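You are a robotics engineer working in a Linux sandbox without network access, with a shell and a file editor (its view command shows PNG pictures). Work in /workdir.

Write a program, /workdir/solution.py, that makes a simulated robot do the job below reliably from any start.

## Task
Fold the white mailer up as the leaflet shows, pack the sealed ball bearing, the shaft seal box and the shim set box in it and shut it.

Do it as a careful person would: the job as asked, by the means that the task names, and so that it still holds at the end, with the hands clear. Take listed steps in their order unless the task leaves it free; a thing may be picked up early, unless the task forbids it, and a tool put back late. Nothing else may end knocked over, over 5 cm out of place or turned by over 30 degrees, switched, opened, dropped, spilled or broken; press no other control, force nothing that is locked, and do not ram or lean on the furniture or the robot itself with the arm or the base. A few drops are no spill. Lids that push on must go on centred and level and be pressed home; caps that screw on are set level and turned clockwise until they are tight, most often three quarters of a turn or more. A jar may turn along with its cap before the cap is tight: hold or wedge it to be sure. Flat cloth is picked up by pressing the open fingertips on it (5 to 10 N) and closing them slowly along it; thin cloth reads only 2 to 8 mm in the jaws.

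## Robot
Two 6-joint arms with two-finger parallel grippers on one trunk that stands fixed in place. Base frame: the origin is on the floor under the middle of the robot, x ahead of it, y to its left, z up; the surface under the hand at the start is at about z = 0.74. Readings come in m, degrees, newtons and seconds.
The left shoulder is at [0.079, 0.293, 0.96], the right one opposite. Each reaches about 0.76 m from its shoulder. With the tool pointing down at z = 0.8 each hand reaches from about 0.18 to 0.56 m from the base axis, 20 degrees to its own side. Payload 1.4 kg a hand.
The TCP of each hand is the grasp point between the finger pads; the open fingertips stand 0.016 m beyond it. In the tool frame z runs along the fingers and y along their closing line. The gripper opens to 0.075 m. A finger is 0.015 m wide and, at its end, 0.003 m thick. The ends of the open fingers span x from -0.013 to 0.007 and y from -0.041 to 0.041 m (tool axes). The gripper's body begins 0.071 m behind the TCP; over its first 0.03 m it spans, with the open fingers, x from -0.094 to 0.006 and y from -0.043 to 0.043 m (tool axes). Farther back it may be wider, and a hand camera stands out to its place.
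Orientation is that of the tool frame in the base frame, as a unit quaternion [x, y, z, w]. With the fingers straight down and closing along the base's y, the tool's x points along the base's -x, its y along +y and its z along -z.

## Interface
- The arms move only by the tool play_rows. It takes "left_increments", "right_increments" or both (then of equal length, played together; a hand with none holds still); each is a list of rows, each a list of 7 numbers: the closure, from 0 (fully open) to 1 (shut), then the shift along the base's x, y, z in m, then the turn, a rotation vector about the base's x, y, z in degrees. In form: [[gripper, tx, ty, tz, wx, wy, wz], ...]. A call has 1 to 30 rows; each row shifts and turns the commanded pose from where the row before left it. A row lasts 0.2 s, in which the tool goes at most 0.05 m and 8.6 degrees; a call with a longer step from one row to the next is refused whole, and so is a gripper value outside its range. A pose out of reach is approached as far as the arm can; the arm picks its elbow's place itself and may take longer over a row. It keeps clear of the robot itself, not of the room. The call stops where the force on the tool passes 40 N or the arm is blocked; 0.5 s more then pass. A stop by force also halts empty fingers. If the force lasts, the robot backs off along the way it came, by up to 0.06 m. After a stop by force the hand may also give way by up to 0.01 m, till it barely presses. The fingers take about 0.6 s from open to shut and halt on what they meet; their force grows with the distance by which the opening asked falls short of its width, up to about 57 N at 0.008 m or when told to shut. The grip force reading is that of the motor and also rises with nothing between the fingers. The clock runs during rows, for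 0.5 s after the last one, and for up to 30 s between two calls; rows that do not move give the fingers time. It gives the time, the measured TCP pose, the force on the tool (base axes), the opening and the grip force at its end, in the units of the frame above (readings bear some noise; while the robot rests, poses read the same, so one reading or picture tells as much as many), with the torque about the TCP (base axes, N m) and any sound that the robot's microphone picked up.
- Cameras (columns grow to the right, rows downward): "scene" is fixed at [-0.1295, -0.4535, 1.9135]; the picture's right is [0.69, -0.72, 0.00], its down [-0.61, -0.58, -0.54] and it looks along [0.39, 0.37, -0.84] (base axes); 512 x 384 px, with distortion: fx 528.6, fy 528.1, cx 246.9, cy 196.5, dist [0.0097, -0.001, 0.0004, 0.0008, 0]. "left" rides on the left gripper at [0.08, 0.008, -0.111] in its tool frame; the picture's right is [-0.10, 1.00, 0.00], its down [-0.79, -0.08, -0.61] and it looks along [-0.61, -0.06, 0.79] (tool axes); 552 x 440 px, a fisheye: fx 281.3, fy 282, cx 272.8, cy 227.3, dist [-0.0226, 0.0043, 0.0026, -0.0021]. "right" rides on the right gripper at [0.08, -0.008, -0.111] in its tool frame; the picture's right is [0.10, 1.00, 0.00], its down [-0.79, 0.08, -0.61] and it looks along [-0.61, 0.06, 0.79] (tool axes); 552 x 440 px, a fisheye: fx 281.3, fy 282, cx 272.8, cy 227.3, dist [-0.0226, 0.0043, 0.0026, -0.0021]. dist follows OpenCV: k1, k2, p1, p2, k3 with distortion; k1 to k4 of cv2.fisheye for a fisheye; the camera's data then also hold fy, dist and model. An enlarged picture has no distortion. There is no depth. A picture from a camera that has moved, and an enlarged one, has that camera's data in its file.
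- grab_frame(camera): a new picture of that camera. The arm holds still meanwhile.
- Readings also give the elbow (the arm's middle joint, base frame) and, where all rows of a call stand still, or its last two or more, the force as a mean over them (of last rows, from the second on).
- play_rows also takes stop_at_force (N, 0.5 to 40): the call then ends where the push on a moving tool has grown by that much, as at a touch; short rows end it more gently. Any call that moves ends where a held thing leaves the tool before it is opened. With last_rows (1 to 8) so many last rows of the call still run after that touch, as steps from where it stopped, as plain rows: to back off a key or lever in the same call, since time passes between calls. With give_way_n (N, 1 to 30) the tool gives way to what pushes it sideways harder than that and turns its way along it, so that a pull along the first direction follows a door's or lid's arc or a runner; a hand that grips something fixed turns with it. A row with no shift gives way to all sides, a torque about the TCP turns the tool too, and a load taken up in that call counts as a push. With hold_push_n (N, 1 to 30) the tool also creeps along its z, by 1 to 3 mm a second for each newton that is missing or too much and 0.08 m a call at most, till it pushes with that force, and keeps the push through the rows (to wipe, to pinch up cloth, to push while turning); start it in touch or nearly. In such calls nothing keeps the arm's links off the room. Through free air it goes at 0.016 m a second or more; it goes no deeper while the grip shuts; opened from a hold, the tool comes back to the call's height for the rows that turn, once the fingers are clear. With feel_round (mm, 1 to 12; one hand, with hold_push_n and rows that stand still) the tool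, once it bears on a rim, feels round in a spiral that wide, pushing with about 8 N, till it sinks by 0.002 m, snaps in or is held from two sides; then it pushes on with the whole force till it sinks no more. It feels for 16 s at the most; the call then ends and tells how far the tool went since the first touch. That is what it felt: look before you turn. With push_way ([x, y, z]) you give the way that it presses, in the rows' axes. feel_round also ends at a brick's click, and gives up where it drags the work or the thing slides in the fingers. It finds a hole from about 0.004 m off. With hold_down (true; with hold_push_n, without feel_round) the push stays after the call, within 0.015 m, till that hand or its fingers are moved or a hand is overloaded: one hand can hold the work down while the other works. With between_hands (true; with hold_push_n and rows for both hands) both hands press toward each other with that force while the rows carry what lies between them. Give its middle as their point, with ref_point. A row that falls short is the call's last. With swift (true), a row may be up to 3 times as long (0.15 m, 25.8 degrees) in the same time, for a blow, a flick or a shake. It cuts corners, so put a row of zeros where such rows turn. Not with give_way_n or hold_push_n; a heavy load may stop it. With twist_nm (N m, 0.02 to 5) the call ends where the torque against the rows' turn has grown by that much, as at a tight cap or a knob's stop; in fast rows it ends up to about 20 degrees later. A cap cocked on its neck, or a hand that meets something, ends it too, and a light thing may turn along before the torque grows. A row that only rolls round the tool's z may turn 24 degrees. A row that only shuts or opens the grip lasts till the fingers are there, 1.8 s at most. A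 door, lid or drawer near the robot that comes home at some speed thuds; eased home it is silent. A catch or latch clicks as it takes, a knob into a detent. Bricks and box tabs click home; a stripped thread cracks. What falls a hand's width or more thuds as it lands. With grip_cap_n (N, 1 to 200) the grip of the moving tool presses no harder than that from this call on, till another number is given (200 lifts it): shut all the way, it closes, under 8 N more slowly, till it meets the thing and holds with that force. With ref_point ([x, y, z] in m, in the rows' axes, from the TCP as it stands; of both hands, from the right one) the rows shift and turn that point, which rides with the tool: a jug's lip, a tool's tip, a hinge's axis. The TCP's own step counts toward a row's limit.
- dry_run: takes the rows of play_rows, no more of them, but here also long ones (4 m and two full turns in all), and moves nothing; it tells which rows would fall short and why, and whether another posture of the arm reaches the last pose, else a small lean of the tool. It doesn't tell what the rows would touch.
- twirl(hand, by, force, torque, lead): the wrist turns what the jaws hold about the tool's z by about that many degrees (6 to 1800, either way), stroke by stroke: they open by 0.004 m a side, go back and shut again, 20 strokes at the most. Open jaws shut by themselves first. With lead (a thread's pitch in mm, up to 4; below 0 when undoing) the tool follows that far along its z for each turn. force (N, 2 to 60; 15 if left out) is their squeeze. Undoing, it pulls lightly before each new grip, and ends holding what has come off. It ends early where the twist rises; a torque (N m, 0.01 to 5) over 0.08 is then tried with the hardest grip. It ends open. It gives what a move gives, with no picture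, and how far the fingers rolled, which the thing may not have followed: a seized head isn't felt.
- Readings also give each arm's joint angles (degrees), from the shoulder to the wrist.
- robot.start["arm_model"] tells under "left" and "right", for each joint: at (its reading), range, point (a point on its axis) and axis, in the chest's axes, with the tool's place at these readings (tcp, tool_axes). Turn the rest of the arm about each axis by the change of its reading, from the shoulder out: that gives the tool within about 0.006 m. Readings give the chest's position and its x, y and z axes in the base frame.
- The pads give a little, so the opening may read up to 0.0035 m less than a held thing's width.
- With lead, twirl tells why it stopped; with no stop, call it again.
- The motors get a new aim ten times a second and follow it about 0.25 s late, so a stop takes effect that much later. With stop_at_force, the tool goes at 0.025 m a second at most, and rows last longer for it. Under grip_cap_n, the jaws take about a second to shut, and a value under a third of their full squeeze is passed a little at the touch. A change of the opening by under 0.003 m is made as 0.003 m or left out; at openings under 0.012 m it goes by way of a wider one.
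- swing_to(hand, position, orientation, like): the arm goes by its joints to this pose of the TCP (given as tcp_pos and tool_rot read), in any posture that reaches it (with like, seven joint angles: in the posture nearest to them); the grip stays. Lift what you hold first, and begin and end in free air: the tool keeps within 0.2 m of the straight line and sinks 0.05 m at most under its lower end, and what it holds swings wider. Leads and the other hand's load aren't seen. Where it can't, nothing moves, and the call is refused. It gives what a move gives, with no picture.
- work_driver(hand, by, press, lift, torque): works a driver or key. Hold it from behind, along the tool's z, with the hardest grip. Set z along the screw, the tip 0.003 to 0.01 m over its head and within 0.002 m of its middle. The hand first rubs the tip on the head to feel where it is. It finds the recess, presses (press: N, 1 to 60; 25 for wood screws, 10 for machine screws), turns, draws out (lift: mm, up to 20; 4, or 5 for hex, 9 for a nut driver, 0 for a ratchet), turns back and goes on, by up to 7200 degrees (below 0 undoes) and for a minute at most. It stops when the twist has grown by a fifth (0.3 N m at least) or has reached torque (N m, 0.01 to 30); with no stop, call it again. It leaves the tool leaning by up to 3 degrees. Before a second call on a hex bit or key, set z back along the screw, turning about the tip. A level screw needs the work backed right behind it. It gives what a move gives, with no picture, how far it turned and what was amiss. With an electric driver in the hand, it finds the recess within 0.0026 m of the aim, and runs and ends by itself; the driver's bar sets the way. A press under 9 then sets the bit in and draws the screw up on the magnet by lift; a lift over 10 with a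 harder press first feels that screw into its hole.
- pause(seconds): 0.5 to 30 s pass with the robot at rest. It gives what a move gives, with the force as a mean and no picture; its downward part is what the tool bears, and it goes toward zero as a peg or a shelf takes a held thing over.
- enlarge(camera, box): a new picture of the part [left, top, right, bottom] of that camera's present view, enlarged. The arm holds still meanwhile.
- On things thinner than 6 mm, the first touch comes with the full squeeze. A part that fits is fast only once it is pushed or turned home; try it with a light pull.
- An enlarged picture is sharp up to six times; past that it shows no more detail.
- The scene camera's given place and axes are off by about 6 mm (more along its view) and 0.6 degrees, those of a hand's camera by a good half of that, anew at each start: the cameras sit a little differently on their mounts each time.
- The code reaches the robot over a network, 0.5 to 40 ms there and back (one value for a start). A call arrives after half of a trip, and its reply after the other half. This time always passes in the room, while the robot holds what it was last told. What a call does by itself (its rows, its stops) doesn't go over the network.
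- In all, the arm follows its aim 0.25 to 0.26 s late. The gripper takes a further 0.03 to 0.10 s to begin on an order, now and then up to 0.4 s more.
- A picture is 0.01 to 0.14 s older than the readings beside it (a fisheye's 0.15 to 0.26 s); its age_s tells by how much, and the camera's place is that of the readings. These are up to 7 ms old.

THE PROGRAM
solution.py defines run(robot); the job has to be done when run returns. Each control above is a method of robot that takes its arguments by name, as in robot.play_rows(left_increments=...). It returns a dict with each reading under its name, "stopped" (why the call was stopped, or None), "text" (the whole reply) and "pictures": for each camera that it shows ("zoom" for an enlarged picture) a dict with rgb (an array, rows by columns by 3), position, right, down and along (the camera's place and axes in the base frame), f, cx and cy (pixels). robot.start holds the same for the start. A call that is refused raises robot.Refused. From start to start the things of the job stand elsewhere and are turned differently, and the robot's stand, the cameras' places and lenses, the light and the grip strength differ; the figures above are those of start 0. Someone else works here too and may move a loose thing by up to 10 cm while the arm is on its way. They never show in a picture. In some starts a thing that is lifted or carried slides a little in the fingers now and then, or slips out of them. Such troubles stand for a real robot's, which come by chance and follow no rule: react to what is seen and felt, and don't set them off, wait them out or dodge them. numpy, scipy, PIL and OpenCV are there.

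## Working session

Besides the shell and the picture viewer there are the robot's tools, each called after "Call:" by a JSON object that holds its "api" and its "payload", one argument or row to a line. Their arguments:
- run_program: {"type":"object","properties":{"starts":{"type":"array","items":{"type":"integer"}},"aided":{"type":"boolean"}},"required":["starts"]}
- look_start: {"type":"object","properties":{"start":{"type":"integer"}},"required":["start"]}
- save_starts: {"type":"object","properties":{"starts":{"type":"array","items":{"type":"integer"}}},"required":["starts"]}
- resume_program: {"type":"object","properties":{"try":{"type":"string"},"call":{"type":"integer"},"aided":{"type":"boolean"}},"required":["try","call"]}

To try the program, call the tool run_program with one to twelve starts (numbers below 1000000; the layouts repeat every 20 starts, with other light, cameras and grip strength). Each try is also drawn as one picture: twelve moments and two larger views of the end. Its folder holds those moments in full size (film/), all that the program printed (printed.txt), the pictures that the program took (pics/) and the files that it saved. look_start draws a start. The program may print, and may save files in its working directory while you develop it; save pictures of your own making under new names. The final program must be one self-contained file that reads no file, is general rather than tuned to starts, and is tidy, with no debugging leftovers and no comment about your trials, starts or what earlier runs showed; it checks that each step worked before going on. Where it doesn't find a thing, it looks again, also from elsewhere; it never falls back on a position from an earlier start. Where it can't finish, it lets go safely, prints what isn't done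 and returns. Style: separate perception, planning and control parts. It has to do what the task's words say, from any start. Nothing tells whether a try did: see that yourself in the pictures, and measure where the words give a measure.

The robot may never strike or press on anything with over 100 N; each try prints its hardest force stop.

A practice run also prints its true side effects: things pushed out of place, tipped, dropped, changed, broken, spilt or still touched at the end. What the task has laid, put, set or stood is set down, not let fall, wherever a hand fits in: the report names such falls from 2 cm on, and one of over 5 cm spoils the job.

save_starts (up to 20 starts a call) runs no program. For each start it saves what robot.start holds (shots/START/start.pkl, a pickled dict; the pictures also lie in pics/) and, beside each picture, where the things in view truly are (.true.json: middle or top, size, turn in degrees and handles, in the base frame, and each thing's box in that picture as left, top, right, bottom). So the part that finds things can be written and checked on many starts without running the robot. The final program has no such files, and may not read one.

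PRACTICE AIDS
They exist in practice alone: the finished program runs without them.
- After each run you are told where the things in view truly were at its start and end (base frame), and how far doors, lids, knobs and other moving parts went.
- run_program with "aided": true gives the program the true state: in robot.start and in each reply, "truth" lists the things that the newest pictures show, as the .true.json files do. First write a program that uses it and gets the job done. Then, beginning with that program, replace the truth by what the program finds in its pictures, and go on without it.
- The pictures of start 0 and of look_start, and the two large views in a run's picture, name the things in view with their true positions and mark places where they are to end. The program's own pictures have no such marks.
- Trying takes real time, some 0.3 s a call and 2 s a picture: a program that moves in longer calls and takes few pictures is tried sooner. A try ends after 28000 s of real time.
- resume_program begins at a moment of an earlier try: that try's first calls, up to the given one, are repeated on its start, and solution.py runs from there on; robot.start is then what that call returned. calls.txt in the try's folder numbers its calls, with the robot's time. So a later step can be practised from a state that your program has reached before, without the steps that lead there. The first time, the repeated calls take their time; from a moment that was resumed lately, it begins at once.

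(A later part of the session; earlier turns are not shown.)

```bash
cd /workdir && ls -la . src ck runs | head -100
```

```text
.:
total 100
drwxr-xr-x 10 agent agent  4096 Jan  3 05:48 .
drwxr-xr-x 22 root  root   4096 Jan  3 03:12 ..
drwxr-xr-x  2 agent agent  4096 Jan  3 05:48 __pycache__
drwxr-xr-x  2 agent agent  4096 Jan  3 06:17 ck
-rw-r--r--  1 agent agent 11081 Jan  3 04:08 dev.py
-rw-r--r--  1 agent agent  1351 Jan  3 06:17 exp.py
-rw-r--r--  1 agent agent  6705 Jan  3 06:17 lab.py
-rw-r--r--  1 agent agent  4761 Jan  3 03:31 model.py
drwxr-xr-x  2 agent agent  4096 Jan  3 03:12 pics
drwxr-xr-x 20 agent agent  4096 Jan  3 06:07 runs
drwxr-xr-x 22 agent agent  4096 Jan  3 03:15 shots
-rw-r--r--  1 agent agent  1036 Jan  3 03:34 show.py
-rw-r--r--  1 agent agent 13180 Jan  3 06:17 sim.py
-rw-r--r--  1 agent agent   719 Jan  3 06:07 solution.py
drwxr-xr-x  2 agent agent  4096 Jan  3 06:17 src
drwxr-xr-x  3 agent agent  4096 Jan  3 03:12 start0
drwxr-xr-x  2 agent agent  4096 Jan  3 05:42 tmp

ck:
total 56
drwxr-xr-x  2 agent agent 4096 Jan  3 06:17 .
drwxr-xr-x 10 agent agent 4096 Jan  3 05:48 ..
-rw-r--r--  1 agent agent 5828 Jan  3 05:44 11_20.8_1756.pkl
-rw-r--r--  1 agent agent 4690 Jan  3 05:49 11_38.7_1738.pkl
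-rw-r--r--  1 agent agent 5916 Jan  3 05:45 11_63.4_3869.pkl
-rw-r--r--  1 agent agent 5867 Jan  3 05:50 11_79.2_4821.pkl
-rw-r--r--  1 agent agent 6062 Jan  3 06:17 sim_back.pkl
-rw-r--r--  1 agent agent 6054 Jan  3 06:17 sim_wing.pkl

runs:
total 80
drwxr-xr-x 20 agent agent 4096 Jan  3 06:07 .
drwxr-xr-x 10 agent agent 4096 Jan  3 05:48 ..
drwxr-xr-x  4 agent agent 4096 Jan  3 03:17 002_start7
drwxr-xr-x  4 agent agent 4096 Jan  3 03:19 003_start11
drwxr-xr-x  4 agent agent 4096 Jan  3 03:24 004_start5
drwxr-xr-x  4 agent agent 4096 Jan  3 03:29 005_start11
drwxr-xr-x  4 agent agent 4096 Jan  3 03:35 006_start11
drwxr-xr-x  4 agent agent 4096 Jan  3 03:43 007_start11
drwxr-xr-x  4 agent agent 4096 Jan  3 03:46 008_start11
drwxr-xr-x  4 agent agent 4096 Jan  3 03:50 009_start11
drwxr-xr-x  4 agent agent 4096 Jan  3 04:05 010_start11
drwxr-xr-x  4 agent agent 4096 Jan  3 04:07 011_start11
drwxr-xr-x  4 agent agent 4096 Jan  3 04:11 012_start11
drwxr-xr-x  4 agent agent 4096 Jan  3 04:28 013_start11
drwxr-xr-x  4 agent agent 4096 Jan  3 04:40 014_start11
drwxr-xr-x  4 agent agent 4096 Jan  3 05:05 015_start11
drwxr-xr-x  4 agent agent 4096 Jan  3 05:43 016_start11
drwxr-xr-x  4 agent agent 4096 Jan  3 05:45 017_start11
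drwxr-xr-x  4 agent agent 4096 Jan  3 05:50 018_start11
drwxr-xr-x  3 agent agent 4096 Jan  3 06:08 019_start11

src:
total 44
drwxr-xr-x  2 agent agent 4096 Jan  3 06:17 .
drwxr-xr-x 10 agent agent 4096 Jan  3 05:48 ..
-rw-r--r--  1 agent agent 8113 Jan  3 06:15 a_geometry.py
-rw-r--r--  1 agent agent 9114 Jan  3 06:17 c_plan.py
-rw-r--r--  1 agent agent 7772 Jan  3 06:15 d_arms.py
-rw-r--r--  1 agent agent 5453 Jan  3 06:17 e_job.py
```

```bash
cd /workdir && cat src/a_geometry.py src/c_plan.py
```

```text
"""Folds the white mailer, packs the three parts in it and shuts it.

The file has four parts: geometry, perception, planning and control.
Poses are 4 x 4 matrices in metres. Places on the mailer are in millimetres in its own frame:
the origin is under the middle of its floor, u runs toward the lid, v to the left and z up.
"""
import re
from collections import namedtuple

import cv2
import numpy as np
from scipy.ndimage import map_coordinates
from scipy.optimize import least_squares
from scipy.spatial.transform import Rotation

# ======================================================================================
# Geometry
# ======================================================================================

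HANDS = ("left", "right")
OTHER = {"left": "right", "right": "left"}
SIGN = {"left": 1, "right": -1}
MM = 1e-3


def unit(v):
    v = np.asarray(v, float)
    return v / np.linalg.norm(v)


def exp_rot(vector):
    return cv2.Rodrigues(np.asarray(vector, float).reshape(3))[0]


def log_rot(rot):
    return Rotation.from_matrix(rot).as_rotvec()


def rot_x(degrees):
    return exp_rot([np.radians(degrees), 0, 0])


def rot_y(degrees):
    return exp_rot([0, np.radians(degrees), 0])


def rot_z(degrees):
    return exp_rot([0, 0, np.radians(degrees)])


def sind(degrees):
    return np.sin(np.radians(degrees))


def cosd(degrees):
    return np.cos(np.radians(degrees))


def pose(rot=np.eye(3), place=(0, 0, 0)):
    out = np.eye(4)
    out[:3, :3], out[:3, 3] = rot, place
    return out


def inverse(p):
    return pose(p[:3, :3].T, -p[:3, :3].T @ p[:3, 3])


def apply(p, points):
    return np.asarray(points, float) @ p[:3, :3].T + p[:3, 3]


def blend(a, b, t):
    rot = exp_rot(t * log_rot(b[:3, :3] @ a[:3, :3].T)) @ a[:3, :3]
    return pose(rot, a[:3, 3] * (1 - t) + b[:3, 3] * t)


def apart(a, b):
    """The distance (m) and the angle (degrees) between two poses."""
    return np.linalg.norm(b[:3, 3] - a[:3, 3]), np.degrees(np.linalg.norm(log_rot(b[:3, :3] @ a[:3, :3].T)))


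def nearest_rotation(matrix):
    u, _, vt = np.linalg.svd(matrix)
    return u @ vt


def heading(p):
    return np.degrees(np.arctan2(p[1, 0], p[0, 0]))


def spaced(start, end, step):
    """Evenly spaced values after start, up to and with end."""
    return np.linspace(start, end, max(1, int(np.ceil(abs(end - start) / step))) + 1)[1:]


# ---- The arms

JOINTS = [0, 1, 3, 4, 5, 6]
STIFFNESS = np.array([75, 75, 75, 10, 10, 10.0])
DEAD_BAND = np.radians([0.35, 1.4, 0.9, 0.8, 1.0, 0.6])
SAG = np.radians([0, 0.03, 0.08, 1.0, 1.0, 0.8])
STRAIGHT_ELBOW = np.radians(25)


class Chain:
    """The kinematics of one arm."""

    def __init__(self, model, chest):
        self.home = np.radians(np.array(model["at"])[JOINTS])
        self.limits = np.radians(np.array(model["range"])[JOINTS])
        self.limits[2, 0] = max(self.limits[2, 0], STRAIGHT_ELBOW)
        self.points = np.array(model["point"])[JOINTS] + chest
        self.axes = np.array([unit(model["axis"][j]) for j in JOINTS])
        self.tool = pose(nearest_rotation(np.array(model["tool_axes"]).T), np.array(model["tcp"]) + chest)

    def links(self, q):
        """The tool's pose, and a point on each joint's axis with that axis."""
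        rot, shift = np.eye(3), np.zeros(3)
        points, axes = np.empty((6, 3)), np.empty((6, 3))
        for j in range(6):
            points[j], axes[j] = rot @ self.points[j] + shift, rot @ self.axes[j]
            rot = rot @ exp_rot(self.axes[j] * (q[j] - self.home[j]))
            shift = points[j] - rot @ self.points[j]
        return pose(rot, shift) @ self.tool, points, axes

    def forward(self, q):
        return self.links(q)[0]

    def jacobian(self, q):
        tool, points, axes = self.links(q)
        return tool, np.vstack([np.cross(axes, tool[:3, 3] - points).T, axes.T])

    def solve(self, goal, q):
        """The joint angles near q that come closest to the goal, and how far they miss it."""
        weight = np.array([1, 1, 1, 0.2, 0.2, 0.2])
        low, high = self.limits[:, 0] + 0.04, self.limits[:, 1] - 0.04
        for _ in range(40):
            tool, jac = self.jacobian(q)
            miss = np.r_[goal[:3, 3] - tool[:3, 3], log_rot(goal[:3, :3] @ tool[:3, :3].T)] * weight
            if np.linalg.norm(miss) < 3e-5:
                break
            jac = jac * weight[:, None]
            step = np.linalg.solve(jac.T @ jac + 1e-5 * np.eye(6), jac.T @ miss)
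            held = ((q <= low) & (step < 0)) | ((q >= high) & (step > 0))
            if held.any():
                jac = jac * ~held
                step = np.linalg.solve(jac.T @ jac + 1e-5 * np.eye(6), jac.T @ miss)
            q = np.clip(q + step * min(1, 0.4 / max(1e-9, abs(step).max())), low, high)
        return q, np.linalg.norm(miss)

    def sag(self, q):
        """How far the arm's weight bends each joint beyond its reading."""
        tool, points, axes = self.links(q)
        centres = np.array([points[0], (points[1] + points[2]) / 2, (points[2] + points[3]) / 2,
                            points[3], points[4], apply(tool, [-0.04, 0, -0.1])])
        masses = np.array([0, 1.5, 1.0, 0.45, 0.4, 0.7])
        outer = np.cumsum(masses[::-1])[::-1]
        lever = np.cumsum((centres * masses[:, None])[::-1], 0)[::-1] - outer[:, None] * points
        return SAG * 9.81 * (lever[:, 0] * axes[:, 1] - lever[:, 1] * axes[:, 0])


def read_pose(reply, hand):
    return pose(Rotation.from_quat(reply[hand + "_tool_rot"]).as_matrix(), reply[hand + "_tcp_pos"])


def read_joints(reply, hand):
    return np.radians(np.array(reply[hand + "_joint angles"])[JOINTS])


# ---- The mailer: its panels as they lie in the flat blank (mm)

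CARD = 2.6
Panel = namedtuple("Panel", "parent hinge axis outline")


def mirrored(outline):
    return [(u, -v) for u, v in outline][::-1]


def make_panels():
    ear = [(64.6, 94.8), (122, 94.8), (120.1, 127.5), (106, 152.3), (69, 152.3), (64.6, 148.2)]
    wing = [(127.2, 86.8), (237.4, 86.8), (218.3, 140.7), (176.6, 140.7), (161.8, 132), (150.8, 124.2),
            (139.6, 114.2), (132.6, 105.2), (128.4, 96.2)]
    front = [(-61.5, 95), (-124.2, 95), (-124.2, 11.5), (-119, 10.2), (-115, 6.4), (-113.3, 0.5)]
    tuck = [(300.6, 60.6), (298.8, 69.2), (293.8, 76.6), (286.6, 81.2), (278.4, 82.7), (244, 82.7)]
    panels = {
        "floor": Panel(None, None, None, [(-61.5, -98.3), (61.5, -98.3), (61.5, 98.3), (-61.5, 98.3)]),
        "front wall": Panel("floor", (-61.5, 0), (0, 1), front + mirrored(front)),
        "back wall": Panel("floor", (61.5, 0), (0, -1), [(61.5, -95), (124.8, -95), (124.8, 95), (61.5, 95)]),
        "lid": Panel("back wall", (124.8, 0), (0, -1), [(124.8, -87.3), (244, -87.3), (244, 87.3), (124.8, 87.3)]),
        "tuck": Panel("lid", (244, 0), (0, -1), tuck + mirrored(tuck)),
    }
    for side, sign in SIGN.items():
        for name, parent, hinge, outline in (
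                ("front ear", "front wall", 94.8, [(-u, v) for u, v in ear][::-1]),
                ("back ear", "back wall", 94.8, ear),
                ("outer wall", "floor", 98.3,
                 [(-61.5, 98.3), (61.5, 98.3), (62.8, 104.5), (62.8, 161.4), (-62.8, 161.4), (-62.8, 104.5)]),
                ("wall top", side + " outer wall", 161.4, [(-58.6, 161.4), (58.6, 161.4), (58.5, 168), (-58.5, 168)]),
                ("inner wall", side + " wall top", 168, [(-58.5, 168), (58.5, 168), (55.8, 228.9), (-55.8, 228.9)]),
                ("lid wing", "lid", 86.8, wing)):
            panels[side + " " + name] = Panel(parent, (0, sign * hinge), (sign, 0),
                                              outline if sign > 0 else mirrored(outline))
    return panels


PANELS = make_panels()


def panel_pose(name, angles):
    """Takes points of the flat blank to where a panel carries them at these fold angles."""
    panel = PANELS[name]
    if panel.parent is None:
        return np.eye(4)
    rot = exp_rot(np.radians(angles.get(name, 0)) * np.array([*panel.axis, 0.0]))
    hinge = np.array([*panel.hinge, CARD / 2]) * MM
    return panel_pose(panel.parent, angles) @ pose(rot, hinge - rot @ hinge)


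# ======================================================================================
# Planning
# ======================================================================================

OPEN = 75.0
DOWN = np.diag([-1.0, 1.0, -1.0])
MIRROR = np.diag([1.0, -1.0, 1.0, 1.0])
TIP = (1, 0, 16)
CORNER = (7, 0, 16)
U, V, Z = np.eye(3)

# One leg of a path: the pose, jaw opening (mm) and load (N, N m) to end with (None: as they are),
# the longest step (mm), the least number of rows, and whether to go by the joints.
Way = namedtuple("Way", "pose gap load step rows free", defaults=(None, None, None, 25, 1, False))
NO_LOAD = np.zeros(6)


def tool(yaw=0, out=0, lean=0):
    """The right hand pointing down, turned by yaw, with its wrist out to its side and leaning toward the robot."""
    return rot_y(-lean) @ rot_x(out) @ rot_z(yaw) @ DOWN


def spot(panel, angles, u, v, z=CARD / 2):
    """Where a point of the flat blank is at these fold angles (mm)."""
    return apply(panel_pose(panel, angles), np.array([u, v, z]) * MM) / MM


def crease_moment(length, angle):
    """What it takes to bend a crease of that length (mm) by an angle from its rest, in N m."""
    return 1.2 * length * MM * np.clip(angle / 20, -1, 1)


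def ramp(x, *pairs):
    return np.interp(x, *zip(*pairs))


class Station:
    """Paths on the mailer. They are written for the right hand and mirrored for the left."""

    def __init__(self, frame, hand):
        self.frame = frame
        self.flip = MIRROR if hand == "left" else np.eye(4)

    def pose(self, rot, place, point=TIP, carrier=np.eye(4)):
        """The pose that has a point of the tool at a place, perhaps on a panel that carries it."""
        local = pose(rot, (np.array(place, float) - rot @ np.array(point, float)) * MM)
        return self.frame @ self.flip @ carrier @ local @ self.flip

    def way(self, rot, place, point=TIP, carrier=np.eye(4), push=None, at=None, twist=(0, 0, 0), **options):
        """A leg to that pose. The tool pushes (N) at its point, or at another place, and twists (N m)."""
        goal = self.pose(rot, place, point, carrier)
        if push is not None:
            frame = self.frame @ self.flip
            force = frame[:3, :3] @ np.array(push, float)
            where = apply(carrier, np.array(place) * MM) if at is None else np.array(at) * MM
            torque = frame[:3, :3] @ np.array(twist, float) * np.linalg.det(self.flip)
            options["load"] = np.r_[force, np.cross(apply(frame, where) - goal[:3, 3], force) + torque]
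        return Way(goal, **options)

    # ---- Holding the card down

    def hold(self, u, v, rot, force):
        """The way above a place, and the ways to press on it."""
        place = np.array([u, v, CARD])
        return (self.way(rot, place + 12 * Z, CORNER, gap=0),
                [self.way(rot, place, CORNER, step=5), self.way(rot, place, CORNER, push=-force * Z, rows=3)])

    # ---- Lifting a flat panel by the friction of one finger's face on its edge

    def edge_lift(self, rot, point, gap, edge, inward, angles, lift):
        """The way beside the edge, the ways to bear on it, and the ways up along edge(angle)."""
        beside = edge(0) * [1, 1, 0] - 11 * inward
        bear = [self.way(rot, beside - 3 * Z, point, step=4),
                self.way(rot, beside + 12 * inward - 2 * Z, point, step=3, push=7 * inward)]
        rise = [self.way(rot, edge(a), point, step=5, push=ramp(a, (10, 7), (60, 3)) * inward + lift * cosd(a) ** 2 * Z)
                for a in angles]
        return self.way(rot, beside + 8 * Z, point, gap=gap), bear, rise

    def wing_lift(self):
        rot, point = tool(0, 12, 20), (7, -15, 16)

        def edge(angle, radius=53.9):
            return spot("right lid wing", {"right lid wing": angle}, 190, -86.8 - radius)

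        over = [self.way(rot, edge(a, r) - 1.3 * V, point, step=5, push=2 * V) for a, r in ((72, 47), (85, 45), (98, 45))]
        away = [self.way(rot, edge(a, r), point, step=12, load=NO_LOAD) for a, r in ((70, 46), (40, 52), (35, 75))]
        return *self.edge_lift(rot, point, 30, edge, V, spaced(0, 62, 5), 1.5), over, away

    def front_lift(self):
        point = (7, 20, 16)

        def edge(angle, radius=62.7, z=CARD / 2):
            return spot("front wall", {"front wall": angle}, -61.5 - radius, -70, z)

        def way(angle, force):
            radius = ramp(angle, (62, 62), (85, 50))
            return self.way(rot, edge(angle, radius, 0), point, step=8, push=force * (sind(angle) * U + cosd(angle) * Z))

        rot = tool(90, 35, 12)
        over = [way(a, 4) for a in spaced(62, 152, 6)]
        back = [way(a, ramp(a, (90, 0), (150, 4))) for a in spaced(152, 80, 9)]
        away = [self.way(rot, edge(70, 55, 0), point, load=NO_LOAD, rows=2), self.way(rot, edge(70, 85, 0), point)]
        return *self.edge_lift(rot, point, 40, edge, U, spaced(0, 62, 5), 2.5), over, back + away

    def side_lift(self):
        point = (7, -15, 16)

        def edge(angle, radius=60.9, z=CARD / 2):
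            top = ramp(angle, (0, 0), (30, 26), (85, 40))
            angles = {"right outer wall": angle, "right wall top": top / 2, "right inner wall": top / 2}
            return spot("right inner wall", angles, 0, -168 - radius, z)

        def way(angle, **options):
            rot = tool(0, ramp(angle, (45, 12), (85, 30)), 8)
            return self.way(rot, edge(angle, ramp(angle, (36, 60), (50, 48)), 0), point, step=12, **options)

        over = [way(a, push=2 * V) for a in spaced(36, 86, 5)]
        away = [way(a, load=NO_LOAD) for a in (70, 55, 40)] + [self.way(tool(0, 12, 8), edge(36, 80), point)]
        return *self.edge_lift(tool(0, 12, 8), point, 30, edge, V, spaced(0, 36, 2.5), 1.0), over, away

    # ---- The back wall, carried by the lid's wing with the lid folding back

    def on_wing(self, back, lid, wing, depth=17, effort=0, **options):
        wall, top = effort * crease_moment(190, back), effort * crease_moment(175, lid)
        carrier = panel_pose("right lid wing", {"back wall": back, "lid": lid, "right lid wing": wing})
        return self.way(rot_z(4) @ tool(0, 90), [170, -86.8 - depth, CARD / 2], carrier=carrier,
                        push=(cosd(back) * Z - sind(back) * U) * (wall - top) / 0.063, twist=-top * V,
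                        at=[61.5 + 63 * cosd(back), -60, 63 * sind(back)], **options)

    def back_fold(self, wing):
        def lid(back):
            return ramp(back, (40, 0), (75, -32), (152, -108))

        reach = [self.on_wing(0, 0, wing + 8, 85, gap=24), self.on_wing(0, 0, wing + 3, 58), self.on_wing(0, 0, wing, step=8)]
        over = [self.on_wing(b, lid(b), ramp(b, (0, wing), (45, 35)), effort=1, step=15) for b in spaced(0, 152, 5)]
        back = [self.on_wing(152 - 66 * t, -108 + 52 * t, 35, effort=1 - t, step=15) for t in spaced(0, 1, 0.1)]
        away = [Way(load=NO_LOAD, rows=2), Way(gap=34, rows=3), self.on_wing(86, -56, 35, 85, step=15)]
        return reach, over, back, away

    # ---- Flaps that are pinched and twisted

    def ear_twist(self, wall, wall_angle, start):
        """The ways onto an ear from above, in to the fold, back and off."""
        sign, lean = (-1, 0) if wall == "front" else (1, 12)
        rot = np.array([[0, 0, -sign], [-sign, 0, 0], [0, 1, 0]]) @ rot_y(-lean)
        ear = f"right {wall} ear"

        def way(angle, height=44, effort=0, **options):
            carrier = panel_pose(ear, {wall + " wall": wall_angle, ear: angle})
            return self.way(rot, [sign * (61.5 + height), -94.8 - 38, CARD / 2], carrier=carrier, push=0 * Z,
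                            twist=-sign * effort * crease_moment(57, angle) * Z, **options)

        first = max(start, 5)
        return ([way(first, 80, gap=26), way(first, step=10)], [way(a, effort=1) for a in spaced(first, 152, 6.4)],
                [way(a, effort=(a - 88) / 64) for a in spaced(152, 88, 6.4)],
                [Way(load=NO_LOAD), Way(gap=24, rows=2), way(88, 85, step=15)])

    # ---- A side wall rolled in: one finger folds the inner wall down while the other backs the outer wall

    def side_roll(self, outer, top):
        def way(outer, top, lift=0, effort=0, **options):
            angles = {"right outer wall": outer, "right wall top": top / 2, "right inner wall": top / 2}
            tip = spot("right inner wall", angles, -8, -168 - 45, -lift)
            out = ramp(outer + top, (105, 58), (180, 20), (225, 7), (262, -2))
            gap = np.clip((tip[1] + 99.6) / cosd(out), 7, 56) if top >= 90 else ramp(top, (20, 24), (70, 54))
            normal = panel_pose("right inner wall", angles)[:3, 2]
            push = effort * 3 * normal * ramp(top, (100, 1), (150, 0)) + effort * ramp(top, (90, 0), (150, -3)) * Z
            return self.way(tool(0, out, 8), tip, (1, gap / 2, 16), gap=gap, push=push, **options)

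        reach = [way(outer, top, 30), way(outer, top, 5, step=10)]
        rise = [way(outer + (90 - outer) * t, top + (30 - top) * t, effort=0.5, step=15) for t in spaced(0, 1, 0.15)]
        return reach, rise + [way(90, t, effort=1, step=10) for t in spaced(30, 180, 6)]
```

```bash
cd /workdir && cat src/d_arms.py src/e_job.py
```

```text
# ======================================================================================
# Control
# ======================================================================================

MOST_TRIM = np.radians([3, 4, 4, 10, 10, 6])


class Trouble(Exception):
    """A step that did not work and cannot be mended."""


class Arm:
    """What one arm is asked to do, and the corrections that make it do so."""

    def __init__(self, hand, start):
        self.hand = hand
        self.chain = Chain(start["arm_model"][hand], np.array(start["chest position"]))
        self.offset = np.zeros(6)
        self.gap = OPEN
        self.lost = False
        self.restart(start)

    def restart(self, reply):
        """Takes up the arm where it stands."""
        self.q = read_joints(reply, self.hand)
        self.command = read_pose(reply, self.hand)
        self.side = np.zeros(6)
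        self.trim = np.zeros(6)
        self.load = NO_LOAD
        self.trail = []

    def true_pose(self, q):
        return self.chain.forward(q + self.offset + self.chain.sag(q))

    def joints_for(self, goal, near):
        error = self.offset + self.chain.sag(near)
        q, miss = self.chain.solve(goal, near + error)
        return q - error, miss

    def step_to(self, q, load):
        """The commands that bring the joints to q against their friction, with a load on the tool."""
        self.side = np.clip(self.side + (q - self.q) / np.radians(0.15), -1, 1)
        self.q, self.load = q, load
        torque = self.chain.jacobian(q)[1].T @ load
        aim = q + DEAD_BAND * self.side + self.trim + torque / STIFFNESS
        goal = self.chain.forward(np.clip(aim, self.chain.limits[:, 0] + 0.01, self.chain.limits[:, 1] - 0.01))
        distance, angle = apart(self.command, goal)
        count = int(max(distance / 0.048, angle / 8.4)) + 1
        start, rows = self.command, []
        for i in range(count):
            aim = blend(start, goal, (i + 1) / count)
            turn = np.degrees(log_rot(aim[:3, :3] @ self.command[:3, :3].T))
            rows.append([1 - self.gap / OPEN, *(aim[:3, 3] - self.command[:3, 3]), *turn])
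            self.command = aim
            self.trail.append((aim, q, load, self.gap))
        return rows

    def rows_for(self, ways):
        rows = []
        for way in ways:
            start, q, gap, load, trim = self.true_pose(self.q), self.q, self.gap, self.load, self.trim
            goal = start if way.pose is None else way.pose
            new_gap = gap if way.gap is None else way.gap
            new_load = load if way.load is None else way.load
            distance, angle = apart(start, goal)
            count = int(np.ceil(max(distance / (way.step * MM), angle / 6.5, way.rows, 1) - 0.05))
            if way.free:
                end = self.joints_for(goal, self.seed_for(goal))[0]
                count = max(count, int(np.ceil(abs(end - q).max() / np.radians(6.5))))
            for i in range(1, count + 1):
                t = i / count
                self.gap = gap + (new_gap - gap) * t
                if way.load is NO_LOAD:
                    self.trim = trim * (1 - t)
                if way.free:
                    joints = q + (end - q) * t
                elif way.pose is None:
                    joints = q
                else:
                    joints = self.joints_for(blend(start, goal, t), self.q)[0]
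                rows += self.step_to(joints, load + (new_load - load) * t)
        return rows

    def seed_for(self, goal):
        """The posture from which the goal is reached best."""
        seeds = [np.r_[self.chain.home[:5], roll] for roll in np.radians([-80, 0, 80])]
        return min((self.chain.solve(goal, seed) for seed in seeds), key=lambda found: round(found[1], 4))[0]


class Arms:
    """Moves both arms along paths of true poses."""

    def __init__(self, robot):
        self.robot = robot
        self.reply = robot.start
        self.heard = ""
        self.arm = {hand: Arm(hand, robot.start) for hand in HANDS}

    def where(self, hand):
        return self.arm[hand].true_pose(read_joints(self.reply, hand))

    def aim(self, hand):
        return self.arm[hand].true_pose(self.arm[hand].q)

    def opening(self, hand):
        return self.reply[hand + "_gripper_width"] / MM

    def move(self, paths, **options):
        """Plays a list of ways for each hand, both at once."""
        return self.play({hand: self.arm[hand].rows_for(ways) for hand, ways in paths.items()}, **options)

    def play(self, rows, **options):
        count = max(len(part) for part in rows.values())
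        trails = {hand: self.arm[hand].trail[-len(part):] for hand, part in rows.items()}
        for hand, part in rows.items():
            self.arm[hand].trail = []
            part += [[part[-1][0], 0, 0, 0, 0, 0, 0]] * (count - len(part))
        for first in range(0, count, 30):
            chunk = {hand + "_increments": [[float(x) for x in row] for row in part[first:first + 30]]
                     for hand, part in rows.items()}
            self.reply = self.robot.play_rows(**chunk, **options)
            self.heard += str(self.reply.get("sound") or "")
            short = re.search(r"out of reach.*?row (\d+)", self.reply["text"])
            if not short and not self.reply["stopped"]:
                continue
            for hand, trail in trails.items():
                arm = self.arm[hand]
                arm.lost = True
                if short:
                    arm.command, arm.q, arm.load, arm.gap = trail[min(first + int(short[1]), len(trail)) - 1]
                else:
                    arm.restart(self.reply)
            return False
        return True

    def follow(self, paths, chunk=4, gain=0.6, **options):
        """Plays paths under load in short calls, adding to the effort where the joints lag."""
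        count = max(len(ways) for ways in paths.values())
        for first in range(0, count, chunk):
            part = {hand: ways[first:first + chunk] for hand, ways in paths.items() if ways[first:]}
            if not self.move(part, **options):
                return False
            for hand in part:
                arm = self.arm[hand]
                lag = arm.q - read_joints(self.reply, hand)
                arm.trim = np.clip(arm.trim + gain * lag, -MOST_TRIM, MOST_TRIM)
        return True

    def resume(self, hand):
        """Makes the command of a free hand known again after a call was cut short."""
        arm = self.arm[hand]
        if not arm.lost:
            return
        standing = self.reply
        self.reply = self.robot.swing_to(hand=hand, position=standing[hand + "_tcp_pos"],
                                         orientation=standing[hand + "_tool_rot"], like=standing[hand + "_joint angles"])
        arm.restart(standing)
        arm.lost = False

    def settle(self, *hands, within=1.0):
        """Trims the joints of free hands till they stand where they are meant to."""
        for _ in range(3):
            rows = {}
            for hand in hands:
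                arm = self.arm[hand]
                if apart(self.where(hand), self.aim(hand))[0] < within * MM:
                    continue
                miss = arm.q - read_joints(self.reply, hand)
                off = abs(miss) >= np.radians(0.12)
                pulling = np.sign(miss) * arm.side > 0.99
                arm.trim = arm.trim + np.where(off, miss * np.where(pulling, 0.9, 0.3), 0)
                arm.side = np.where(off, np.sign(miss), arm.side)
                rows[hand] = arm.step_to(arm.q, arm.load) + arm.step_to(arm.q, arm.load)
            if not rows:
                return
            self.play(rows)

    def wait(self, seconds):
        self.reply = self.robot.pause(seconds=seconds)


PARK = {hand: Station(np.eye(4), hand).pose(tool(30, 10), [330, -240, 960]) for hand in HANDS}
SLANT = tool(90, 30)
SET_TIME = 6


class Job:
    """The steps of the job."""

    def __init__(self, arms, eyes):
        self.arms = arms
        self.eyes = eyes

    def station(self, hand):
        return Station(self.eyes.frame, hand)

    def route(self, hand, way, height=105):
        """The ways up from where the hand is, across above that height (mm) and down to a pose."""
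        level = self.eyes.frame[2, 3] + height * MM
        up, over = self.arms.aim(hand).copy(), way.pose.copy()
        for p in (up, over):
            p[2, 3] += max(0, level - apply(p, np.array(TIP) * MM)[2])
        return [Way(up, load=NO_LOAD), Way(over, gap=way.gap, free=True, step=40), way]

    def go(self, ways, height=105):
        """Brings free hands to the ends of these ways."""
        self.arms.move({hand: self.route(hand, way, height) for hand, way in ways.items()})
        self.arms.settle(*ways)

    def park(self, *hands):
        self.arms.move({hand: self.route(hand, Way(PARK[hand])) for hand in hands})
        for hand in hands:
            self.arms.resume(hand)

    def hold(self, hand, u, v, rot=SLANT, force=18, other=None, height=105):
        """Presses the card down with one hand, while the other goes to its own start."""
        above, press = self.station(hand).hold(u, v, rot, force)
        self.go({hand: above, **({OTHER[hand]: other} if other else {})}, height)
        self.arms.move({hand: press})

    def let_go(self, *hands):
        lifted = {hand: pose(place=[0, 0, 0.015]) @ self.arms.aim(hand) for hand in hands}
        self.arms.move({hand: [Way(load=NO_LOAD, rows=3), Way(lifted[hand], step=8)] for hand in hands})

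    def lift_edge(self, hand, beside, bear, rise):
        self.arms.move({hand: bear})
        self.arms.move({hand: rise})

    def raise_wing(self):
        hand = "right"
        beside, bear, rise, over, away = self.station(hand).wing_lift()
        self.hold("left", 185, -60, tool(90, 38, 10), 15, beside, 50)
        self.lift_edge(hand, beside, bear, rise)
        self.arms.move({hand: over})
        self.arms.move({hand: away})
        self.let_go("left")

    def fold_back_wall(self):
        hand = "right"
        reach, over, back, away = self.station(hand).back_fold(self.eyes.angles["right lid wing"])
        self.hold("left", -18, -45, tool(90, 30, 10), other=reach[0], height=60)
        self.arms.move({hand: reach[1:]})
        self.arms.settle(hand)
        self.arms.move({hand: [Way(gap=0, rows=3)]})
        self.arms.follow({hand: over})
        self.arms.follow({hand: [Way(rows=8)] * 3}, chunk=1)
        self.arms.follow({hand: back})
        self.arms.move({hand: away})
        self.let_go("left")

    def drag(self, goal, u=0, v=150):
        """Slides the blank to a pose under a fingertip of each hand."""
        start, rot = self.eyes.frame, tool(40, 0, 5)
        holds = {hand: self.station(hand).hold(u, -v, rot, 7) for hand in HANDS}
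        self.go({hand: holds[hand][0] for hand in HANDS})
        self.arms.move({hand: holds[hand][1] for hand in HANDS})
        distance, angle = apart(start, goal)
        paths = {hand: [] for hand in HANDS}
        for t in spaced(0, 1, 1 / max(3, distance / 0.012, angle / 3)):
            for hand in HANDS:
                paths[hand].append(Station(blend(start, goal, t), hand).hold(u, -v, rot, 7)[1][1]._replace(rows=1))
        self.arms.follow({hand: paths[hand] + [Way(rows=2)] * 5 for hand in HANDS})
        self.let_go(*HANDS)

    def fold_front_wall(self):
        hand = "right"
        beside, bear, rise, over, back = self.station(hand).front_lift()
        self.hold("left", 15, -45, other=beside, force=20)
        self.lift_edge(hand, beside, bear, rise)
        self.arms.follow({hand: over})
        self.arms.follow({hand: [Way(rows=8)] * 3}, chunk=1)
        self.arms.move({hand: back})
        self.let_go("left")

    def fold_ears(self, hand):
        self.hold(OTHER[hand], 0, -195, tool(30, 0, 0), 8)
        for wall in ("front", "back"):
            angles = self.eyes.angles
            reach, over, back, away = self.station(hand).ear_twist(wall, angles[wall + " wall"], angles[f"{hand} {wall} ear"])
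            self.go({hand: reach[0]})
            self.arms.move({hand: reach[1:] + [Way(gap=0, rows=3)]})
            self.arms.follow({hand: over}, chunk=8)
            self.arms.follow({hand: [Way(rows=12)] * 2}, chunk=1)
            self.arms.move({hand: back + away})
        self.let_go(OTHER[hand])

    def raise_side(self, hand):
        beside, bear, rise, over, away = self.station(hand).side_lift()
        self.hold(OTHER[hand], 0, -45, other=beside, force=20)
        self.lift_edge(hand, beside, bear, rise)
        self.arms.move({hand: over})
        self.arms.move({hand: away})

    def roll_side(self, hand):
        angles = self.eyes.angles
        reach, roll = self.station(hand).side_roll(angles[hand + " outer wall"], angles[hand + " wall top"] + angles[hand + " inner wall"])
        self.arms.move({hand: [reach[0]._replace(free=True), reach[1]]})
        self.arms.settle(hand)
        self.arms.follow({hand: roll})
        self.arms.move({hand: [Way(gap=0, rows=4)]})
        up = pose(place=[0, 0, 0.07]) @ self.arms.aim(hand)
        self.arms.move({hand: [Way(load=NO_LOAD), Way(gap=22, rows=3), Way(up)]})
        self.let_go(OTHER[hand])
```

```bash
cd /workdir && cat lab.py exp.py
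```

```text
"""dev harness: loads src/ parts, adds truth-based eyes, logging, checkpoints"""
import sys,glob,pickle,os,time,copy,inspect
sys.path.insert(0,'/workdir')
for _f in sorted(glob.glob('/workdir/src/[a-z]_*.py')): exec(compile(open(_f).read(),_f,'exec'),globals())
import dev
np.set_printoptions(precision=0,suppress=True,linewidth=170,floatmode='fixed')
AB=lambda n:''.join(w[0] for w in n.split()).upper()
class Tap:
    """wraps the robot: counts calls, logs notes and pictures"""
    def __init__(s,robot,out=None):
        s.robot=robot; s.Refused=robot.Refused; s.start=dict(robot.start); s.n=0; s.log=[]; s.truth={}; s.sim=bool(robot.start.get('sim')); s.tag=''; s.last=s.start
        s.f=out or (sys.stdout if s.sim else open('log.txt','w')); s.resumed=s.start['time']>1 and not s.sim; s.seen={}
        s.upd(s.start)
    def p(s,*a): print(*a,file=s.f,flush=True)
    def upd(s,r):
        for t in r.get('truth') or []:
            n=t['name'].replace('white mailer ','').replace('tuck flap','tuck'); s.truth[n]=t; s.seen[n]=r['time']
    def __getattr__(s,name):
        if name.startswith('__'): raise AttributeError(name)
        def call(**k):
            r=getattr(s.robot,name)(**k); s.n+=1; s.upd(r); lite={a:b for a,b in r.items() if a not in('pictures','truth')}
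            if name in('grab_frame','enlarge'): s.log.append(('pic',k['camera'],dict(list(r['pictures'].values())[0]),r.get('truth'),s.last,s.tag))
            elif name!='dry_run':
                s.last=lite; s.log.append(('move',lite,name,s.tag))
                note=[x for x in r['text'].split('\n') if x and not x.startswith(('left_','right_','chest','time')) and 'allow a turn' not in x]
                if note or r['stopped']: s.p('  NOTE',s.n,r['stopped'],str(note)[:300],[(a,b) for a,b in r.items() if 'sound' in a])
            return r
        return call
    def angles(s,before=None):
        t=s.truth['white mailer']; now={AB(n):round(x['now']) for n,x in sorted(s.truth.items()) if 'now' in x}
        now['box']=f"{t['centre'][0]*1e3:.0f},{t['centre'][1]*1e3:.0f},{t['centre'][2]*1e3-741:.0f},y{(t['yaw']+270)%360-180:.0f},t{t['tilt']:.0f}"
        for n in ('sealed ball bearing','shaft seal box','shim set box'):
            if n in s.truth:
                p=apply(inverse(dev.box_frame(s.truth)),s.truth[n]['centre'])/MM
                if abs(p[0])<70 and abs(p[1])<100: now[n.split()[1]]=f"{p[0]:.0f},{p[1]:.0f},{p[2]:.0f}"
        old=before if before is not None else {}
        ch={k:v for k,v in now.items() if (v!=old.get(k) if isinstance(v,str) else abs(v-old.get(k,0))>1.5)}; old.update(ch)
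        return ' '.join(f'{k}={v}' for k,v in ch.items())
    def save(s):
        if s.sim:
            ims=[]
            for l in s.log:
                if l[0]=='pic' and l[2]['rgb'] is not None: im=l[2]['rgb'].copy(); cv2.putText(im,l[5],(4,16),0,.5,(255,255,0),1); ims.append(im)
            if ims: dev.montage(ims[::max(1,-(-len(ims)//12))][-12:],4,'/workdir/tmp/a.png',.85)
        else: pickle.dump((s.start,s.log),open('log.pkl','wb'))
_jf=Arm.joints_for; WORST={}
def _jf2(s,goal,near):
    q,m=_jf(s,goal,near)
    if m>1.5e-3 and m>WORST.get(s.hand,(0,))[0]: WORST[s.hand]=(round(float(m),3),np.degrees(q).round().astype(int).tolist())
    return q,m
Arm.joints_for=_jf2
class TruthEyes:
    def __init__(s,tap): s.tap=tap; s.read()
    def read(s):
        s.frame=dev.box_frame(s.tap.truth); s.angles={n:s.tap.truth.get(n,{}).get('now',0.) for n in PANELS if n!='floor'}
        s.items={n:pose(rot_z(t['yaw']),t['centre']) for n,t in s.tap.truth.items() if n in('sealed ball bearing','shaft seal box','shim set box')}
    def look(s,*cams):
        if s.tap.sim: s.tap.upd(dict(truth=s.tap.robot.truth(),time=0))
        else:
            for c in cams or ('scene','left','right'): s.tap.grab_frame(camera=c)
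        s.read()
class Lab:
    """runs stages of the Job with per-call logging"""
    def __init__(s,robot,start_no=11,off=dev.OFF11,watch=None,out=None):
        s.tap=Tap(robot,out); s.arms=Arms(s.tap); s.done=[]; s.no=start_no; s.shown={}; s.watch=watch; s.draw=False; s.quiet=False; s.name=''
        if s.tap.sim: SAG[:]=0
        else:
            for h in HANDS: s.arms.arm[h].offset=np.radians(off[h])
        if s.tap.resumed:
            c=pickle.load(open(f"/workdir/ck/{start_no}_{s.key(s.tap.start)}.pkl",'rb')); s.restore(c); s.tap.upd(s.tap.start)
        s.eyes=TruthEyes(s.tap); s.job=Job(s.arms,s.eyes); play=s.arms.play
        def logged(rows,**k):
            ok=play(rows,**k); fr=[f for f in inspect.stack(0) if f.filename.endswith(('e_job.py','exp.py'))]
            if not any(f.function=='settle' for f in inspect.stack(0)[:3]): s.see(f'{fr[0].function}:{fr[0].lineno}' if fr else '',list(rows),fr[0].function if fr else '')
            return ok
        s.arms.play=logged
    def key(s,r): return '%.1f_%d'%(r['time'],abs(round(1e3*(r['left_tcp_pos'][0]+3*r['right_tcp_pos'][1]))))
    def state(s): return dict(arms={h:{k:v for k,v in s.arms.arm[h].__dict__.items() if k!='chain'} for h in HANDS},done=list(s.done),truth=s.tap.truth,n=s.tap.n,reply=s.tap.last)
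    def restore(s,c):
        for h in HANDS: s.arms.arm[h].__dict__.update(c['arms'][h])
        s.done=c['done']; s.tap.truth=c['truth']; s.tap.n=c['n']; s.arms.reply=c['reply']
    def see(s,tag,hands,fn):
        s.tap.tag=tag; a=s.arms; t=lambda P:apply(inverse(s.eyes.frame)@P,np.array(TIP)*MM)/MM; moving=fn in('go','park','let_go','hold')
        if s.tap.sim:
            s.tap.upd(dict(truth=s.tap.robot.truth(),time=0))
            if s.draw and not moving: s.tap.grab_frame(camera='scene')
        elif s.watch and not moving: s.tap.grab_frame(camera=s.watch if s.watch!='other' else OTHER[hands[0]])
        rep=s.tap.robot.report() if s.tap.sim else ''; i=lambda v:','.join(f'{x:.0f}' for x in v+.001)
        line=f"[{s.tap.n}] {tag.split(':')[-1] if not moving else fn} "+' '.join(f"{h[0]}({i(t(a.where(h)))}) e({i(t(a.where(h))-t(a.aim(h)))}) w{a.opening(h):.0f}" for h in hands)+' '+s.tap.angles(s.shown)+' '+rep+(f' REACH {WORST}' if WORST else '')
        if not s.quiet or WORST or 'WARN' in rep: s.tap.p(line)
        WORST.clear()
    def stage(s,name,fn,*a):
        if name in s.done: return
        s.tap.p('--',name); fn(*a); s.done.append(name); s.tap.tag=name+' end'; s.eyes.look(); os.makedirs('/workdir/ck',exist_ok=True)
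        if not s.tap.sim:
            s.arms.wait(.5); pickle.dump(s.state(),open(f"/workdir/ck/{s.no}_{s.key(s.arms.reply)}.pkl",'wb'))
        else: pickle.dump((s.state(),s.tap.robot.snap()),open(f'/workdir/ck/sim_{name}.pkl','wb'))
        s.tap.p(f'== {name} done: call {s.tap.n} t={s.arms.reply["time"]:.0f}',s.tap.angles())
from lab import *
def stages(L):
    J=L.job
    return [('wing',J.raise_wing),('back',J.fold_back_wall),('drag',lambda:J.drag(pose(place=[.365,0,.74]))),('front',J.fold_front_wall),
            ('earsR',J.fold_ears,'right'),('earsL',J.fold_ears,'left'),('liftR',J.raise_side,'right'),('rollR',J.roll_side,'right'),('liftL',J.raise_side,'left'),('rollL',J.roll_side,'left')]
UPTO=None; WATCH='other'
def run(robot):
    L=Lab(robot,watch=WATCH)
    try:
        for n,f,*a in stages(L):
            L.stage(n,f,*a)
            if n==UPTO: break
    finally: L.tap.save()
ITEMS=[('sealed ball bearing',(.477,.334),0),('shaft seal box',(.584,-.193),-78),('shim set box',(.42,-.291),17)]
if __name__=='__main__':
    import sim,argparse
    p=argparse.ArgumentParser(); p.add_argument('first'); p.add_argument('last',nargs='?'); p.add_argument('-q',action='store_true'); p.add_argument('-v',default='-35,30'); a=p.parse_args()
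    S=sim.Sim(pose=(.331,0,0),items=ITEMS); S.view=eval(a.v); L=Lab(S); L.draw=not a.q; L.quiet=a.q; st=stages(L); names=[s[0] for s in st]; i=names.index(a.first); j=names.index(a.last or a.first)
    if i:
        c,d=pickle.load(open(f'/workdir/ck/sim_{names[i-1]}.pkl','rb')); S.load(d); L.restore(c); L.eyes.look(); L.tap.angles(L.shown)
    try:
        for n,f,*k in st[i:j+1]: L.stage(n,f,*k)
    finally: L.tap.save()
```

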